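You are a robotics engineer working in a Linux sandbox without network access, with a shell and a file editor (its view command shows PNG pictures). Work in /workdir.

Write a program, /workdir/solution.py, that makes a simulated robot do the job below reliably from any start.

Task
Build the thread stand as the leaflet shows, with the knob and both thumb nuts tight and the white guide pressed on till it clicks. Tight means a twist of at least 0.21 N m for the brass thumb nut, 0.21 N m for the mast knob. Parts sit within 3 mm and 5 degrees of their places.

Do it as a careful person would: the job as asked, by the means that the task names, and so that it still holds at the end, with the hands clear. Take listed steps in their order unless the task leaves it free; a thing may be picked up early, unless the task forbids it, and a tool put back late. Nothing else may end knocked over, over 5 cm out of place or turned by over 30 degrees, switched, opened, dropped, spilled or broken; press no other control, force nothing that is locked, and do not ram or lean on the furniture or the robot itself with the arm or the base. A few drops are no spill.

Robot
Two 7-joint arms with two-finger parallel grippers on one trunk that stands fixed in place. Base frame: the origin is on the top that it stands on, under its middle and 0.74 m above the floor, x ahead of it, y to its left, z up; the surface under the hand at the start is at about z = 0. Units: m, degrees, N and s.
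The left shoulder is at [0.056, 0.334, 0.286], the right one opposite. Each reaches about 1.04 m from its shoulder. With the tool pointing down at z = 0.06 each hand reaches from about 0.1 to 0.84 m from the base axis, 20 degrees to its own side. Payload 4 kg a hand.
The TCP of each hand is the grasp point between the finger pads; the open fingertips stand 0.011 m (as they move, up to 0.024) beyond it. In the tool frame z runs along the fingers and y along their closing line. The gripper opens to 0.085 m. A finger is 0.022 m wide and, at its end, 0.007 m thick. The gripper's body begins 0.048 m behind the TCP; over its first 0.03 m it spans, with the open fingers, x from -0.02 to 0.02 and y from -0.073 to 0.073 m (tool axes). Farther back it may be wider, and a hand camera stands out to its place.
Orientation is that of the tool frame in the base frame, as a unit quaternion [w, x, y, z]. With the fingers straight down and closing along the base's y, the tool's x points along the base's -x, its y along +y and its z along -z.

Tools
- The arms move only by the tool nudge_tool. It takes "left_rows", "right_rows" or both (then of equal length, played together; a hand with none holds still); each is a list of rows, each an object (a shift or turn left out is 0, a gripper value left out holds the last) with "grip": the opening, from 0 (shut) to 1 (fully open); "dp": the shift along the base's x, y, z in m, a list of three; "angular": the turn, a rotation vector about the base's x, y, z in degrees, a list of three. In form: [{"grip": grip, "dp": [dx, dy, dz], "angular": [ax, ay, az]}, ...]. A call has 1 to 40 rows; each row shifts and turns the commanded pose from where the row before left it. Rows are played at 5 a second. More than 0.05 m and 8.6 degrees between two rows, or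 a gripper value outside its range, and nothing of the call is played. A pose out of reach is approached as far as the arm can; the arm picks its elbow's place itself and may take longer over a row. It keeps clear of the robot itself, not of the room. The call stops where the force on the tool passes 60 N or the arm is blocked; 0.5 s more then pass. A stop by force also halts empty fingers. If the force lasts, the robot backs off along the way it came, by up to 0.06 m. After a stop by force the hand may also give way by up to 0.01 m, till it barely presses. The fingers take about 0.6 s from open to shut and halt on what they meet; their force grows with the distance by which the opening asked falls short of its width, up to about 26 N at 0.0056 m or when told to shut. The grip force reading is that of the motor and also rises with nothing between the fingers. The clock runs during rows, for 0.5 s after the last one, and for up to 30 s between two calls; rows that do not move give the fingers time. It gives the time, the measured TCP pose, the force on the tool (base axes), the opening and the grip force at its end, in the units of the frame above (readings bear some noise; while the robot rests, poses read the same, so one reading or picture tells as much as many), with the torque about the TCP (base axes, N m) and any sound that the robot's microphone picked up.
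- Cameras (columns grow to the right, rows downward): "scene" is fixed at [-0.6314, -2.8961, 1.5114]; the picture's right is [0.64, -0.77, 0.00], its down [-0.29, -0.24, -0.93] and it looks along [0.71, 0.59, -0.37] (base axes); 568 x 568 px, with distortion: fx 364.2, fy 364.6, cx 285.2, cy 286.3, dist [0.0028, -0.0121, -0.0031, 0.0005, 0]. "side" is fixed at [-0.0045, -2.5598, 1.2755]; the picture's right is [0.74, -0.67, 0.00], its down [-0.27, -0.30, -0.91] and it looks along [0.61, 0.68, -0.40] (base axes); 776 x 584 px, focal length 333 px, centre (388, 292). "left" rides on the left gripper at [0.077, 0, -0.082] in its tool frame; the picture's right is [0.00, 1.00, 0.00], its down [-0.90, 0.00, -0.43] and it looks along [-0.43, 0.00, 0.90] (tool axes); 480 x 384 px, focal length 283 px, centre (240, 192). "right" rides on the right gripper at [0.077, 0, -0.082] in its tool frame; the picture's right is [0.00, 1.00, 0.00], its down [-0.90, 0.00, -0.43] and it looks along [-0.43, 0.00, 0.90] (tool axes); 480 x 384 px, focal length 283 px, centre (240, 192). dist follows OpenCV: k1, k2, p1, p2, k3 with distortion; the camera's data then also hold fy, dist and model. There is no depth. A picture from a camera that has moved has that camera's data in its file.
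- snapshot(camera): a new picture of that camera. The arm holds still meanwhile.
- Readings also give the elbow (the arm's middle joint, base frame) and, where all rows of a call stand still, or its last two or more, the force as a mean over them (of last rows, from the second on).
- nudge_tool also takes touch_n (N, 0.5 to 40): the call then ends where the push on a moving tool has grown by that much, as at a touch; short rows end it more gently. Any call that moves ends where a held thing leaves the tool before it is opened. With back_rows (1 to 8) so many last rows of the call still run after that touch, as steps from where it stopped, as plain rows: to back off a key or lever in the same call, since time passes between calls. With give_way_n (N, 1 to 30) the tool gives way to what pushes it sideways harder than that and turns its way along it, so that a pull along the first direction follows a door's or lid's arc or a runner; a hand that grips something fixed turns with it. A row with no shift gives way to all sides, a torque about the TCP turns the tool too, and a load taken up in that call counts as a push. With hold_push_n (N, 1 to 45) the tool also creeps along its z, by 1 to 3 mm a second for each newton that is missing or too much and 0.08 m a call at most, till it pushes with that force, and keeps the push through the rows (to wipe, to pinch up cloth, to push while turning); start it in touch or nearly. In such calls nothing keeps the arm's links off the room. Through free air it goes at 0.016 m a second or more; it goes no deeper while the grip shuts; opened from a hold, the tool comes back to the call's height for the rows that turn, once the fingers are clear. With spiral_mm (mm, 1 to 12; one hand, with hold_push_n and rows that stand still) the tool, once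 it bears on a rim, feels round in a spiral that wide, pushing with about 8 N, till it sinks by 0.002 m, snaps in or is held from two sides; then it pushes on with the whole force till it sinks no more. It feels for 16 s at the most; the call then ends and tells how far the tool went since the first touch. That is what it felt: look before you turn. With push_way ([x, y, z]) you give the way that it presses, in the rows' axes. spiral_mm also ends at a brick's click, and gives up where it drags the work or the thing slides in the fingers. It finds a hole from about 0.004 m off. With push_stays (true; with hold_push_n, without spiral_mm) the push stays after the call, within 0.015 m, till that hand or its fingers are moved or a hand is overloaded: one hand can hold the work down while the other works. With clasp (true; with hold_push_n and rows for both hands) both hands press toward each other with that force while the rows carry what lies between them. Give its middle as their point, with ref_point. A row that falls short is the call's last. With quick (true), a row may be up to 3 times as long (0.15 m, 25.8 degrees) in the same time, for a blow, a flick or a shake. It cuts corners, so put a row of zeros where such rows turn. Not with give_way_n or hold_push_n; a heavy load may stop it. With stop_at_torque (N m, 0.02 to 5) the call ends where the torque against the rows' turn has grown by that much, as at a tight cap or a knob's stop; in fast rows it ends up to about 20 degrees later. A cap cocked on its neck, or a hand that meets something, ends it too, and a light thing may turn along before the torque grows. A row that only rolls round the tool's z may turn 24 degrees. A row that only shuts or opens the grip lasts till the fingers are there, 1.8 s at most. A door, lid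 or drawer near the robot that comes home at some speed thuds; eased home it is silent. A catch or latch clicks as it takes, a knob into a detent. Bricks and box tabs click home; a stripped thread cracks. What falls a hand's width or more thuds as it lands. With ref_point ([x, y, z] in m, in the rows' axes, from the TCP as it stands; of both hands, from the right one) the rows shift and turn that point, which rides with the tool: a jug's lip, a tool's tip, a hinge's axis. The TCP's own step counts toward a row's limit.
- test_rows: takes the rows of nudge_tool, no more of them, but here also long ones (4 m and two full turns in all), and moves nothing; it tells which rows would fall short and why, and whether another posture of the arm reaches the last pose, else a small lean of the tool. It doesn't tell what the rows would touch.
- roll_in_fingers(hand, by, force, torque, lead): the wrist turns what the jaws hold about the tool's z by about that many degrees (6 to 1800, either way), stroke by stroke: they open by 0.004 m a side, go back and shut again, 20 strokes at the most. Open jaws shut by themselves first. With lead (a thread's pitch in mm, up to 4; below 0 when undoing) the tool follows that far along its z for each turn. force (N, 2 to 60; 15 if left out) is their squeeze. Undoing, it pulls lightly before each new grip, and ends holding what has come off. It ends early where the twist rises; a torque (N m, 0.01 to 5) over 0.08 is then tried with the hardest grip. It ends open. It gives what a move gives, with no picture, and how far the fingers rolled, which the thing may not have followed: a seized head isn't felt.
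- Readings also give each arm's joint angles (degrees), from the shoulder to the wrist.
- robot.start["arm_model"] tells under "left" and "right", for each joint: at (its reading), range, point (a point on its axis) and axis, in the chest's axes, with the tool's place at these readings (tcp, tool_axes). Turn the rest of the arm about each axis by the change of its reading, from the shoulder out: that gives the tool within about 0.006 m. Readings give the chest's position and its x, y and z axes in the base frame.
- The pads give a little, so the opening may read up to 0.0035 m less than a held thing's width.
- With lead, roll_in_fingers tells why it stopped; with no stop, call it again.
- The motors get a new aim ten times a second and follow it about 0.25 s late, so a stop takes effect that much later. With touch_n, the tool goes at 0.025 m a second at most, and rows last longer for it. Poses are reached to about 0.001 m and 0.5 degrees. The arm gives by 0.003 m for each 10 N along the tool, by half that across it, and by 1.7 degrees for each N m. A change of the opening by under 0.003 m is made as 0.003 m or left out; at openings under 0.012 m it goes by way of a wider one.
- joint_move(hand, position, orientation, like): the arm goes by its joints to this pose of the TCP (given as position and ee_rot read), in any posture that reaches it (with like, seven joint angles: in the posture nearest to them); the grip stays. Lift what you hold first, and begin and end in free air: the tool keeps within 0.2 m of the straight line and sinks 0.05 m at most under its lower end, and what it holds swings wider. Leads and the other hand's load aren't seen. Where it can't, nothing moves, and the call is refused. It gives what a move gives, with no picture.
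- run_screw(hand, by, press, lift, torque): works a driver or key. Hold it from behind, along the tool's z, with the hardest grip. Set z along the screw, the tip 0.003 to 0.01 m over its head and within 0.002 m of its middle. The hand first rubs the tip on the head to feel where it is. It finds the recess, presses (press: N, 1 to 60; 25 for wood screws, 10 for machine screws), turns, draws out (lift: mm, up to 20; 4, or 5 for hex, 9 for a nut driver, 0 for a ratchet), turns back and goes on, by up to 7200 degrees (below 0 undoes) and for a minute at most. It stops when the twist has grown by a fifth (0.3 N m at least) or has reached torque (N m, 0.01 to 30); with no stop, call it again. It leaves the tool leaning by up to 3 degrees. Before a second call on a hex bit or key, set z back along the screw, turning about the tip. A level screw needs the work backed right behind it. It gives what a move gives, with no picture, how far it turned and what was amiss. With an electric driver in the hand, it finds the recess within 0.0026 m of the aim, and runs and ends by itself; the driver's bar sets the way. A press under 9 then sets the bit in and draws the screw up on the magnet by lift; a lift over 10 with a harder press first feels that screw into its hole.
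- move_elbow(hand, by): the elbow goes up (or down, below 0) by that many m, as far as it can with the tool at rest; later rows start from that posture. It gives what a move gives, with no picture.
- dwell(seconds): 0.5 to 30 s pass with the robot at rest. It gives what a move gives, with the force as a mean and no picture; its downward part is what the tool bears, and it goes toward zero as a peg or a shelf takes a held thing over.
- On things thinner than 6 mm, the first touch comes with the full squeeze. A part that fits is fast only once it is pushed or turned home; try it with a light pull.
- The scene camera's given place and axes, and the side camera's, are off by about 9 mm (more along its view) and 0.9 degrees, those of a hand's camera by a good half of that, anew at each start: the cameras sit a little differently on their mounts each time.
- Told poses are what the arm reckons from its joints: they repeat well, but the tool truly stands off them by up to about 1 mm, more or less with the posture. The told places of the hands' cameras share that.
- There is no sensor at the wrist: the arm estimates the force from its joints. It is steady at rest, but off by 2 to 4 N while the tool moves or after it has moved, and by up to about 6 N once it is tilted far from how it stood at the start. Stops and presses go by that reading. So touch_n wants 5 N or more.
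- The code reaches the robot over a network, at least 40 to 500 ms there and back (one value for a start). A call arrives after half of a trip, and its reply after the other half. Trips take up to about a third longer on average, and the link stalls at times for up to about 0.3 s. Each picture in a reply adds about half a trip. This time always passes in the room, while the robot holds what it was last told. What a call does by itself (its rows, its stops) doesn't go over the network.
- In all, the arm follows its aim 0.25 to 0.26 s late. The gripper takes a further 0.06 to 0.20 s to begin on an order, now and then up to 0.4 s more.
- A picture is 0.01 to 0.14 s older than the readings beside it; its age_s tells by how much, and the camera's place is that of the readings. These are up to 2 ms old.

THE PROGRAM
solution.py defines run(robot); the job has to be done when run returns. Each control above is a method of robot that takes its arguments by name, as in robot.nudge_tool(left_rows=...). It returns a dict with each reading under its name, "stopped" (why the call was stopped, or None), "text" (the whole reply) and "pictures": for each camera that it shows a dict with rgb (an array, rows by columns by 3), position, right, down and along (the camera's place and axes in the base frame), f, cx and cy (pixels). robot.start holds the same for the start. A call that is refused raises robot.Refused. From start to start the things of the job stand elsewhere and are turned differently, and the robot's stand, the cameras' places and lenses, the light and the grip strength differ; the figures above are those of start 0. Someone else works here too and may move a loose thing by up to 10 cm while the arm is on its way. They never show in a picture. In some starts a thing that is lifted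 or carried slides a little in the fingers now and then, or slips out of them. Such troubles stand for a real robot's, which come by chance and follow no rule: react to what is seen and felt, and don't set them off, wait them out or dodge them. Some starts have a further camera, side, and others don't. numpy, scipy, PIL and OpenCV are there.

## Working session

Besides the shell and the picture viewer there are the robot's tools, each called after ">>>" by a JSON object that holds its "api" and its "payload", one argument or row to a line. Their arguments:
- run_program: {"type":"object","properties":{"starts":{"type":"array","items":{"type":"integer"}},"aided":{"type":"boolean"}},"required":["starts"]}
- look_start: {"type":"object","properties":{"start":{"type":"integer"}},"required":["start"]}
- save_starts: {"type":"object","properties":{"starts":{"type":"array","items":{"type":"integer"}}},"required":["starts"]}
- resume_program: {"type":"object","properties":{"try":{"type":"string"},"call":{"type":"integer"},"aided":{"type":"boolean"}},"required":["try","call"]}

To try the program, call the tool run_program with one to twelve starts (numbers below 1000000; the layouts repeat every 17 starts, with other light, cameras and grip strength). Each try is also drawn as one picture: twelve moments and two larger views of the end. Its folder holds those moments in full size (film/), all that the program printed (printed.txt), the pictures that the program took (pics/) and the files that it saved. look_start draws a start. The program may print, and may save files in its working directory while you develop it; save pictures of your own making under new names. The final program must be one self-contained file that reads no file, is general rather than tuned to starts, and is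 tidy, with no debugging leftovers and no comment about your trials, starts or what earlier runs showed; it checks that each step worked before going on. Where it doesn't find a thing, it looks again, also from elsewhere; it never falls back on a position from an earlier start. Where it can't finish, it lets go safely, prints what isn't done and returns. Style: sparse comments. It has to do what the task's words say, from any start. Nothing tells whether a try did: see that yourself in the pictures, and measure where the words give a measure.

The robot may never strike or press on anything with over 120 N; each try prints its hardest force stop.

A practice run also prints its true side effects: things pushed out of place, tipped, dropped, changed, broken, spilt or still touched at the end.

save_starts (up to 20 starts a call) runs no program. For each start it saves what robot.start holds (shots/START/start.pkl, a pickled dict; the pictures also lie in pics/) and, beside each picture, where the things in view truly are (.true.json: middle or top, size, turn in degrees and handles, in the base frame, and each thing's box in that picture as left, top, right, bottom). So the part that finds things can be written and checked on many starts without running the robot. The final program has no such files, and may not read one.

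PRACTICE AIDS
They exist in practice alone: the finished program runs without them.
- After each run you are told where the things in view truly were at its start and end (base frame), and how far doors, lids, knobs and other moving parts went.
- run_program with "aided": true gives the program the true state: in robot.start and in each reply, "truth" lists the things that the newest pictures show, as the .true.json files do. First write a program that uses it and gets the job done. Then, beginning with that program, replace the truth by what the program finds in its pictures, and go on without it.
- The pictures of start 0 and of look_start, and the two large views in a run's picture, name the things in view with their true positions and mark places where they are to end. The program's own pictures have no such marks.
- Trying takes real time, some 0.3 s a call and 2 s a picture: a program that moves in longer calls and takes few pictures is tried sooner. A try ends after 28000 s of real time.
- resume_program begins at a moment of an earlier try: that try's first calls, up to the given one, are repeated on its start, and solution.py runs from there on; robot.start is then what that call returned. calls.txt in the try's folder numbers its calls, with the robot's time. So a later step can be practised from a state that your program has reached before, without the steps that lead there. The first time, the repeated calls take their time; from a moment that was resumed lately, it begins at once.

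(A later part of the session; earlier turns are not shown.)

View /workdir/v.png

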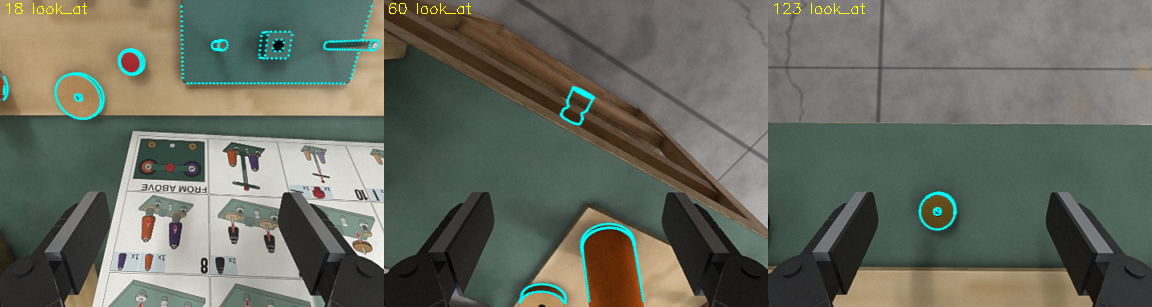

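```bash
cd /workdir && wc -l src/* && cat build.sh
```

```text
   109 src/a_head.py
   152 src/b_shapes.py
   112 src/c_parts.py
   231 src/d_view.py
   156 src/e_arm.py
   243 src/f_bench.py
   129 src/g_space.py
   195 src/h_plan.py
   110 src/i_scout.py
   135 src/j_keep.py
   182 src/k_handle.py
   252 src/l_build.py
  2006 total
cd /workdir; cat src/[a-y]_*.py > core.py; if [ -n "$1" ]; then cat core.py "$@" > solution.py; else cp core.py solution.py; fi
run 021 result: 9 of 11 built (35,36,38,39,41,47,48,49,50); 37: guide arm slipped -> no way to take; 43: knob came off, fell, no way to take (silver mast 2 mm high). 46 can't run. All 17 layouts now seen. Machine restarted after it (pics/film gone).
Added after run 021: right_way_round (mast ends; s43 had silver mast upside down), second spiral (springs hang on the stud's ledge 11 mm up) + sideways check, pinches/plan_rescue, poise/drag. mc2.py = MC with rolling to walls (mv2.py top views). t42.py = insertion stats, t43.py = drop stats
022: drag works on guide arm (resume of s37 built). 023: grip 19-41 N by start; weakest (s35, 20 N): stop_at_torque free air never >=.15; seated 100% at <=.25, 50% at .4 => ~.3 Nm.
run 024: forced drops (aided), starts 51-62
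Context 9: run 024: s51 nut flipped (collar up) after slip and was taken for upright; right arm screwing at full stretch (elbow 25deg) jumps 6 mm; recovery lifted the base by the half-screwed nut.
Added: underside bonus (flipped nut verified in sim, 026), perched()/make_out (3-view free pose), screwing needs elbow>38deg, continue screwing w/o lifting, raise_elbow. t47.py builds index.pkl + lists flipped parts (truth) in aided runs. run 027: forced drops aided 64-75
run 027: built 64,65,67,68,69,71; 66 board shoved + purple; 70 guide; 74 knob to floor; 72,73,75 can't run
```

```bash
cd /workdir && cat src/a_head.py src/b_shapes.py src/c_parts.py
```

```text
"""Builds the thread stand: finds each part with the hand cameras, fits it, and checks it."""
import contextlib
import copy
import functools
import itertools

import cv2
import numpy as np
from scipy.spatial import ConvexHull
from scipy.spatial.transform import Rotation

MM = 1e-3
EX, EY, EZ = np.eye(3)
DOWN = np.diag([1.0, -1, -1])


class Trouble(Exception):
    """A step went wrong; it may be tried again."""


@contextlib.contextmanager
def reported():
    try:
        yield
    except Trouble as trouble:
        print(trouble)


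# ---------------------------------------------------------------- geometry

def norm(v):
    return np.sqrt((np.asarray(v) ** 2).sum(-1))


def unit(v):
    return np.asarray(v) / (norm(v)[..., None] + 1e-12)


def turn(axis, degrees):
    return cv2.Rodrigues(unit(axis) * np.radians(degrees))[0]


def rotation_vector(R):
    return Rotation.from_matrix(R).as_rotvec(degrees=True)


def bearing(v):
    return np.degrees(np.arctan2(v[1], v[0]))


def angle(a, b):
    return np.degrees(np.arccos(np.clip(unit(a) @ unit(b), -1, 1)))


def wrap(degrees, period=360):
    return (degrees + period / 2) % period - period / 2


def swing(a, b):
    """The least rotation that takes direction a to direction b."""
    axis = np.cross(a, b)
    if norm(axis) < 1e-9:
        axis = np.cross(a, EX if abs(a[0]) < 0.9 else EY)
    return turn(axis, angle(a, b))


def grid(*ticks):
    return np.stack(np.meshgrid(*ticks, indexing='ij'), -1).reshape(-1, len(ticks))


class Pose:
    def __init__(self, p=(0, 0, 0), R=np.eye(3)):
        self.p, self.R = np.array(p, float), np.array(R, float)

    def __mul__(self, other):
        return Pose(self.p + self.R @ other.p, self.R @ other.R)

    def __call__(self, points):
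        return np.asarray(points) @ self.R.T + self.p

    @property
    def z(self):
        return self.R[:, 2]

    def inv(self):
        return Pose(-self.R.T @ self.p, self.R.T)

    def local(self, points):
        return (np.asarray(points) - self.p) @ self.R

    def shifted(self, d):
        return Pose(self.p + d, self.R)

    def up(self, dz):
        return self.shifted(dz * EZ)

    def turned(self, R, about):
        return Pose(about + R @ (self.p - about), R @ self.R)

    def degrees_to(self, other):
        return np.degrees(np.arccos(np.clip(((self.R * other.R).sum() - 1) / 2, -1, 1)))

    def toward(self, other, share):
        w = rotation_vector(other.R @ self.R.T)
        return Pose(self.p + share * (other.p - self.p), turn(w, share * norm(w)) @ self.R)


def at(x, y, z, yaw=0):
    return Pose(np.array([x, y, z]) * MM, turn(EZ, yaw))


# ---------------------------------------------------------------- shapes (sizes in mm)

class Turned:
    """A solid of revolution; its profile (r, z) runs from the bottom outward, up and inward."""

    def __init__(self, profile, at=(0, 0, 0)):
        self.at = np.array(at) * MM
        self.profile = V = np.array(profile, float) * MM
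        step = np.roll(V, -1, 0) - V
        self.normals = unit(np.c_[step[:, 1], -step[:, 0]])
        self.z0 = V[:, 1].min() - MM
        cells = np.round((V - [0, self.z0]) * 5000).astype(np.int32)
        self.grid = np.zeros(cells.max(0)[::-1] + 6, np.uint8)
        cv2.fillPoly(self.grid, [cells], 1)
        self.grid = cv2.erode(self.grid, np.ones((3, 3), np.uint8))

    def inside(self, P):
        P = P - self.at
        col = (np.hypot(P[..., 0], P[..., 1]) * 5000 + 0.5).astype(int)
        row = ((P[..., 2] - self.z0) * 5000 + 0.5).astype(int)
        return self.grid[row.clip(0, len(self.grid) - 1), col.clip(0, self.grid.shape[1] - 1)] > 0

    def edges(self, eye, spacing):
        """Points, tangents and the normals of the faces on either side, for rims and limbs."""
        eye = eye - self.at
        out = []
        for k, (r, z) in enumerate(self.profile):
            before, after = self.normals[k - 1], self.normals[k]
            if r > 0:
                t = np.linspace(0, 2 * np.pi, max(12, int(2 * np.pi * r / spacing)), endpoint=False)
                e = np.c_[np.cos(t), np.sin(t), 0 * t]
                out.append((r * e + z * EZ, e[:, [1, 0, 2]] * [-1, 1, 0],
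                            before[0] * e + before[1] * EZ, after[0] * e + after[1] * EZ))
            r2, z2 = self.profile[(k + 1) % len(self.profile)]
            count = int(np.hypot(r2 - r, z2 - z) / spacing)
            if after[0] < 0.05 or not count:
                continue
            cosine = (after[0] * r + after[1] * (z - eye[2])) / (after[0] * np.hypot(*eye[:2]) + 1e-9)
            for side in (-1, 1) if abs(cosine) < 1 else ():
                t = np.arctan2(eye[1], eye[0]) + side * np.arccos(cosine)
                e = np.array([np.cos(t), np.sin(t), 0])
                a, b = r * e + z * EZ, r2 * e + z2 * EZ
                P = a + (np.arange(count)[:, None] + 0.5) / count * (b - a)
                n, lean = after[0] * e + after[1] * EZ, 0.01 * unit(eye - P)
                out.append((P, np.tile(unit(b - a), (count, 1)), n + lean, n - lean))
        P, T, A, B = map(np.vstack, zip(*out))
        return P + self.at, T, A, B

    def surface(self, spacing):
        out = []
        for a, b, n in zip(self.profile, np.roll(self.profile, -1, 0), self.normals):
            count = max(1, int(round(norm(b - a) / spacing)))
            for r, z in a + np.arange(count)[:, None] / count * (b - a) if max(a[0], b[0]) > 0 else ():
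                t = np.linspace(0, 2 * np.pi, max(1, int(np.ceil(2 * np.pi * r / spacing))), endpoint=False)
                out.append(np.c_[r * np.cos(t), r * np.sin(t), z + 0 * t])
        return np.vstack(out) + self.at


class Block:
    """A box from z0 to z1 with edges of radius soft; hole is the half width and depth of a square one."""

    def __init__(self, half_x, half_y, z0, z1, hole=(0, 0), at=(0, 0), soft=0.3):
        self.mid = np.array([*at, (z0 + z1) / 2]) * MM
        self.half = np.array([half_x, half_y, (z1 - z0) / 2]) * MM
        self.hole, self.soft = np.array(hole) * MM, soft * MM

    def inside(self, P):
        Q = P - self.mid
        hollow = (abs(Q[..., :2]) < self.hole[0]).all(-1) & (Q[..., 2] > self.half[2] - self.hole[1])
        return (norm(np.maximum(abs(Q) - self.half + self.soft, 0)) < self.soft - 0.2 * MM) & ~hollow

    def edges(self, eye, spacing):
        axes, lines = np.eye(3), []
        for k, s, t in itertools.product(range(3), (-1, 1), (-1, 1)):
            a, b = s * axes[k - 1], t * axes[k - 2]
            core = (a + b) * (self.half - self.soft)
            sight = eye - self.mid - core
            out = unit(a + b if (sight @ a) * (sight @ b) > 0 else abs(sight @ b) * a + abs(sight @ a) * b)
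            lines.append((core + self.soft * out, axes[k], self.half[k] - 2 * self.soft, a, b))
        for a, b in ((EX, EY), (EY, EX), (-EX, EY), (-EY, EX)) if self.hole[0] else ():
            lines.append((a * self.hole[0] + self.half[2] * EZ, b, self.hole[0], EZ, -a))
        counts = [max(1, int(2 * line[2] / spacing)) for line in lines]
        mid, T, half, A, B = (np.repeat(column, counts, 0) for column in zip(*lines))
        along = np.concatenate([(2 * np.arange(n) + 1) / n - 1 for n in counts]) * half
        return self.mid + mid + along[:, None] * T, T, A, B

    def surface(self, spacing):
        Q = grid(*[np.linspace(-1, 1, 1 + int(np.ceil(2 * h / spacing))) for h in self.half])
        return self.mid + Q[abs(Q).max(1) > 0.999] * self.half


class Boxes:
    """Boxes given as x0, x1, y0, y1, z0, z1 and, perhaps, the radius of their edges along z."""

    def __init__(self, boxes):
        spans = np.array([box[:6] for box in boxes]).reshape(-1, 3, 2) * MM
        self.round = np.array([sum(box[6:]) for box in boxes]) * MM
        self.mid, half = spans.mean(2), np.ptp(spans, axis=2) / 2
        self.corners = self.mid[:, None] + grid((-1, 1), (-1, 1), (-1, 1)) * half[:, None]
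        self.core = half - self.round[:, None] * [1, 1, 0]

    def gaps(self, P):
        x, y, z = np.maximum(abs(P.T[:, :, None] - self.mid.T[:, None]) - self.core.T[:, None], 0)
        return np.sqrt((np.maximum(np.sqrt(x * x + y * y) - self.round, 0) ** 2 + z * z).min(1))


class Shape:
    def __init__(self, *solids, spacing=3):
        self.solids = solids
        skins = [s.surface(spacing * MM) for s in solids]
        self.skin = np.vstack(skins)
        self.spans = np.array([(P.min(0), P.max(0)) for P in skins])
        self.hull = self.skin[ConvexHull(self.skin).vertices]
        self.height = self.skin[:, 2].max()
        self.middle = (self.skin.min(0) + self.skin.max(0)) / 2
        self.radius = norm(self.skin - self.middle).max()
        self.bounds = Boxes([np.c_[self.skin.min(0), self.skin.max(0)].ravel() / MM])

    def inside(self, P):
        return np.any([s.inside(P) for s in self.solids], 0)

    def hides(self, P, eye):
        """Which of the points lie behind this shape as seen from eye."""
        way = unit(eye - P) + 1e-9
        ends = (self.spans[:, :, None] - P) / way
        firsts, lasts = ends.min(1).max(2).clip(0.8 * MM), np.minimum(ends.max(1).min(2), norm(eye - P))
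        hidden = np.zeros(len(P), bool)
        for k in np.nonzero((firsts < lasts).any(1))[0]:
            hit = firsts[k] < lasts[k]
            steps = firsts[k, hit, None] + (lasts - firsts)[k, hit, None] * (np.arange(16) / 16) ** 1.6
            hidden[hit] |= self.solids[k].inside(P[hit, None] + steps[..., None] * way[hit, None]).any(1)
        return hidden

    def outline(self, eye, spacing):
        """The edges seen from eye: points, tangents, and outward normals (zero on inner creases)."""
        P, T, A, B = map(np.vstack, zip(*[s.edges(eye, spacing) for s in self.solids]))
        front_a, front_b = ((eye - P) * A).sum(1) > 0, ((eye - P) * B).sum(1) > 0
        rim = front_a != front_b
        keep = (rim | (front_a & front_b & ((A * B).sum(1) < 0.75))) & (P[:, 2] > -MM)
        P, T, N = P[keep], T[keep], (unit(A + B) * rim[:, None])[keep]
        seen = ~self.hides(P, eye)
        return P[seen], T[seen], N[seen]


def rod(r, z0, z1, at=(0, 0, 0)):
    return Turned([(0, z0), (r, z0), (r, z1), (0, z1)], at)


def ring(inner, outer, z0, z1, at=(0, 0, 0)):
    return Turned([(inner, z0), (outer, z0), (outer, z1), (inner, z1)], at)


# ---------------------------------------------------------------- the kit

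class Kind:
    """A kind of part; the pads may close on it at the heights in holds.

    tint bounds log(red / green), log(blue / green) and log(green), all against the board's wood.
    rests are the tilts at which it lies still, asides those at which it may be put down (from a small
    one it rocks upright). turns is its symmetry (0: round); a reversible part is the same upside down."""

    def __init__(self, name, shape, tint=None, holds=(), rests=(0,), asides=(0,), turns=0, screwed=False, reversible=False):
        self.name, self.shape, self.turns, self.rests, self.screwed = name, shape, turns, rests, screwed
        self.reversible = reversible
        self.tint, self.holds, self.width = np.array(tint), np.array(holds) * MM, np.ptp(shape.skin[:, 1])
        self.asides, self.leans = asides, () if turns else (14, 35) if shape.radius < 0.02 else (14,)
        self.rolls, self.lengthwise = not turns and max(rests) > 0, EX if turns == 2 else EZ

    def attitudes(self, tilt, yaw=None):
        """The ways in which it may be turned at this tilt; with yaw, only those along that line."""
        yaws = (yaw, yaw + 180) if yaw is not None else range(0, 360 if tilt % 180 else 1, 45 if tilt in self.leans else 15)
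        return [turn(EZ, yaw) @ turn(EY, tilt) for yaw in yaws]

    def all_attitudes(self):
        for tilt in range(0, 91 if self.reversible else 181, 15):
            yaws = np.linspace(0, 360, max(1, round(24 * np.sin(np.radians(tilt)))), endpoint=False)
            for yaw, roll in grid(yaws, np.arange(0, 360 / self.turns, 45) - 45 if self.turns else [0]):
                yield turn(EZ, yaw) @ turn(EY, tilt) @ turn(EZ, roll) @ swing(self.lengthwise, EZ)


class Thing:
    """Something on the bench. It has a seat once it is built in; while it is lost it has no pose, only haunts."""

    def __init__(self, kind, pose=None, leaning=False, racked=False):
        self.kind, self.shape, self.pose, self.leaning, self.racked = kind, kind.shape, pose, leaning, racked
        self.views, self.score, self.seat, self.haunts = [], 0, None, []

    def become(self, other):
        vars(self).update(vars(other))

    def leave(self):
        self.haunts = self.haunts[-1:] + [Thing(self.kind, self.pose, self.leaning, self.racked)]
        self.racked = False

    def lose(self):
        self.leave()
        self.pose = None

    @property
    def middle(self):
        return self.pose(self.shape.middle)


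def grey(darkest, brightest):
    return (-0.25, -0.04), (0.12, 0.42), (darkest, brightest)


ANY = (-5, 5)
GREEN = (-0.7, -0.15), (-0.02, 0.32), ANY
CONE = Shape(Turned([(19, 0), (29, 0), (29, 5.5), (28.6, 5.6), (20.2, 99), (11, 100.5), (11, 112), (7.5, 112), (7.5, 90)]))
GUIDE = Kind('china guide', Shape(Turned([(3.8, 0), (9, 0), (9, 11.6), (6.4, 15.2), (6.4, 16.2), (9, 19.5), (9, 23.9),
                                          (0, 23.9), (0, 12), (3, 12)])), grey(-0.3, 5), [11], (0, 90, 180), (0, 90))
DISC = Kind('tension disc', Shape(Turned([(4, 0), (15, 0.9), (15, 3.5), (4, 4.4)])), grey(-1, 5), [2.5], reversible=True)
SPRING = Kind('tension spring', Shape(ring(4.5, 6.6, 0, 17.8)), grey(-5, -0.5), [13, 9], (0, 90), (0, 90), reversible=True)
NUT = Kind('brass thumb nut', Shape(Turned([(2.7, 0), (7, 0), (7, 4), (13.6, 4), (13.6, 14), (2.7, 14)])),
           ((-0.22, 0.25), (-1.1, -0.19), ANY), [10], (0, 90, 180), (0, 22, 90), screwed=True)
PAD = Kind('cork pad', Shape(ring(4.4, 29, 0, 9.6)), ((0.055, 0.17), (-0.26, -0.07), ANY), [6], asides=(0, 20), reversible=True)
HOLDER = Kind('cone holder', Shape(Turned([(4.2, 0), (18.3, 0), (14.3, 40), (10.4, 41), (10.4, 54), (4.2, 54)])),
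              ((-0.25, 0.05), (0.03, 0.45), (-5, -0.7)), [49, 28], (0, 96, 180), (0, 96))
PURPLE = Kind('purple yarn cone', CONE, ((0, 0.45), (0.65, 1.3), ANY), [66, 80], (0, 95), (0, 95))
ORANGE = Kind('orange yarn cone', CONE, ((0.35, 0.85), (-1.4, -0.5), ANY), [66, 80], (0, 95), (0, 95))
GREEN_MAST = Kind('green mast', Shape(Block(5, 5, 0, 20), Block(9, 9, 20, 130, hole=(5.6, 20))),
                  GREEN, [110, 70], [90], [90], turns=4)
SILVER_MAST = Kind('silver mast', Shape(Block(5, 5, 0, 20), Block(9, 9, 20, 120), Block(5, 5, 120, 128), rod(2.5, 128, 138)),
                   ((-0.25, 0.06), (-0.03, 0.42), (-0.9, 5)), [104, 70], [90], [90], turns=4)
GUIDE_ARM = Kind('guide arm', Shape(Block(57, 11, 0, 10, hole=(5.7, 11)), *[ring(4.5, 11, 1, 9, (x, 0, 0)) for x in (-66, 66)]),
                 GREEN, [6], turns=2, reversible=True)
KNOB = Kind('mast knob', Shape(Turned([(2.5, 0), (7.7, 0), (7.7, 11), (13.7, 11), (13.7, 22.5), (12.2, 24), (0, 24),
                                       (0, 10), (2.5, 10)])),
            ((0.4, 1.6), (0.15, 0.6), ANY), [19], (0, 62, 90, 180), (0, 12, 62, 90), screwed=True)

LEAD = 1.0 * MM
BOARD_TOP = 9 * MM
PLATE = Block(105, 75, -9, 13, soft=2)
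POSTS = [solid for x in (-66, 66) for solid in
         (rod(9, 13, 23.8, (x, -52, 0)), rod(3, 23.8, 59, (x, -52, 0)), rod(4, 13, 89, (x, 32, 0)))]
POSTS += [rod(7, 13, 24, (0, -52, 0)), rod(3, 24, 35, (0, -52, 0)), Block(13, 13, 13, 37, (5.5, 20), (0, 32))]
BASE = Kind('base', Shape(PLATE, *POSTS, spacing=4))
BARE_PLATE = Shape(PLATE, spacing=20)
LEAFLET = Kind('leaflet', Shape(*[Block(214, half, z0, z1, at=(0, y)) for y, half, z0, z1 in
                                  ((0, 155, -8, 1), (-10, 125, -40, -8), (-22, 90, -85, -40), (-37, 55, -140, -85))], spacing=10))
RACK = Kind('rack', Shape(*[Block(14, 14, 0, 21, at=(x, -110)) for x in (-345, 345)],
                          *[Block(4, 22, 0, 8, at=(x, -122)) for x in (-35, 35)],
                          *[rod(*size, (s * x, -32, 0)) for size in ((7, 0, 10), (3, 10, 17))
                            for s in (-1, 1) for x in (155, 217, 275)]))
STOOLS = Kind('stools', Shape(*[Block(90, 100, -9, 110, at=(x, 415)) for x in (-650, 375)], spacing=10))

# Where the board holds the parts that come racked, from the middle of the base.
RACKED = [(DISC, at(s * x, -32, 10)) for s in (-1, 1) for x in (155, 217)]
RACKED += [(SPRING, at(x, -32, 10)) for x in (-275, 275)]
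RACKED += [(GREEN_MAST, at(-345, -110, 1)), (SILVER_MAST, at(345, -110, 1)), (GUIDE_ARM, at(0, -122, 8))]
LOOSE = [PURPLE, ORANGE, KNOB, HOLDER, HOLDER, NUT, NUT, PAD, PAD, GUIDE]

# The leaflet's steps: the part, its place on the base, and the height (mm) of the post or socket that it goes on.
SIDES = (-66, 66)
STEPS = [(GUIDE, at(0, -52, 24), 35)]
STEPS += [(DISC, at(x, -52, z), 59) for x in SIDES for z in (24, 28.4)]
STEPS += [(kind, at(x, -52, z), 59) for kind, z in ((SPRING, 32.8), (NUT, 50.8)) for x in SIDES]
STEPS += [(kind, at(x, 32, z), 89) for kind, z in ((PAD, 13.6), (HOLDER, 23.8)) for x in SIDES]
STEPS += [(PURPLE, at(-66, 32, 23.8), 89), (ORANGE, at(66, 32, 23.8), 89)]
STEPS += [(GREEN_MAST, at(0, 32, 17.8), 37.5), (SILVER_MAST, at(0, 32, 127.8), 147.8)]
STEPS += [(GUIDE_ARM, at(0, 32, 248), 266), (KNOB, at(0, 32, 258), 265)]
```

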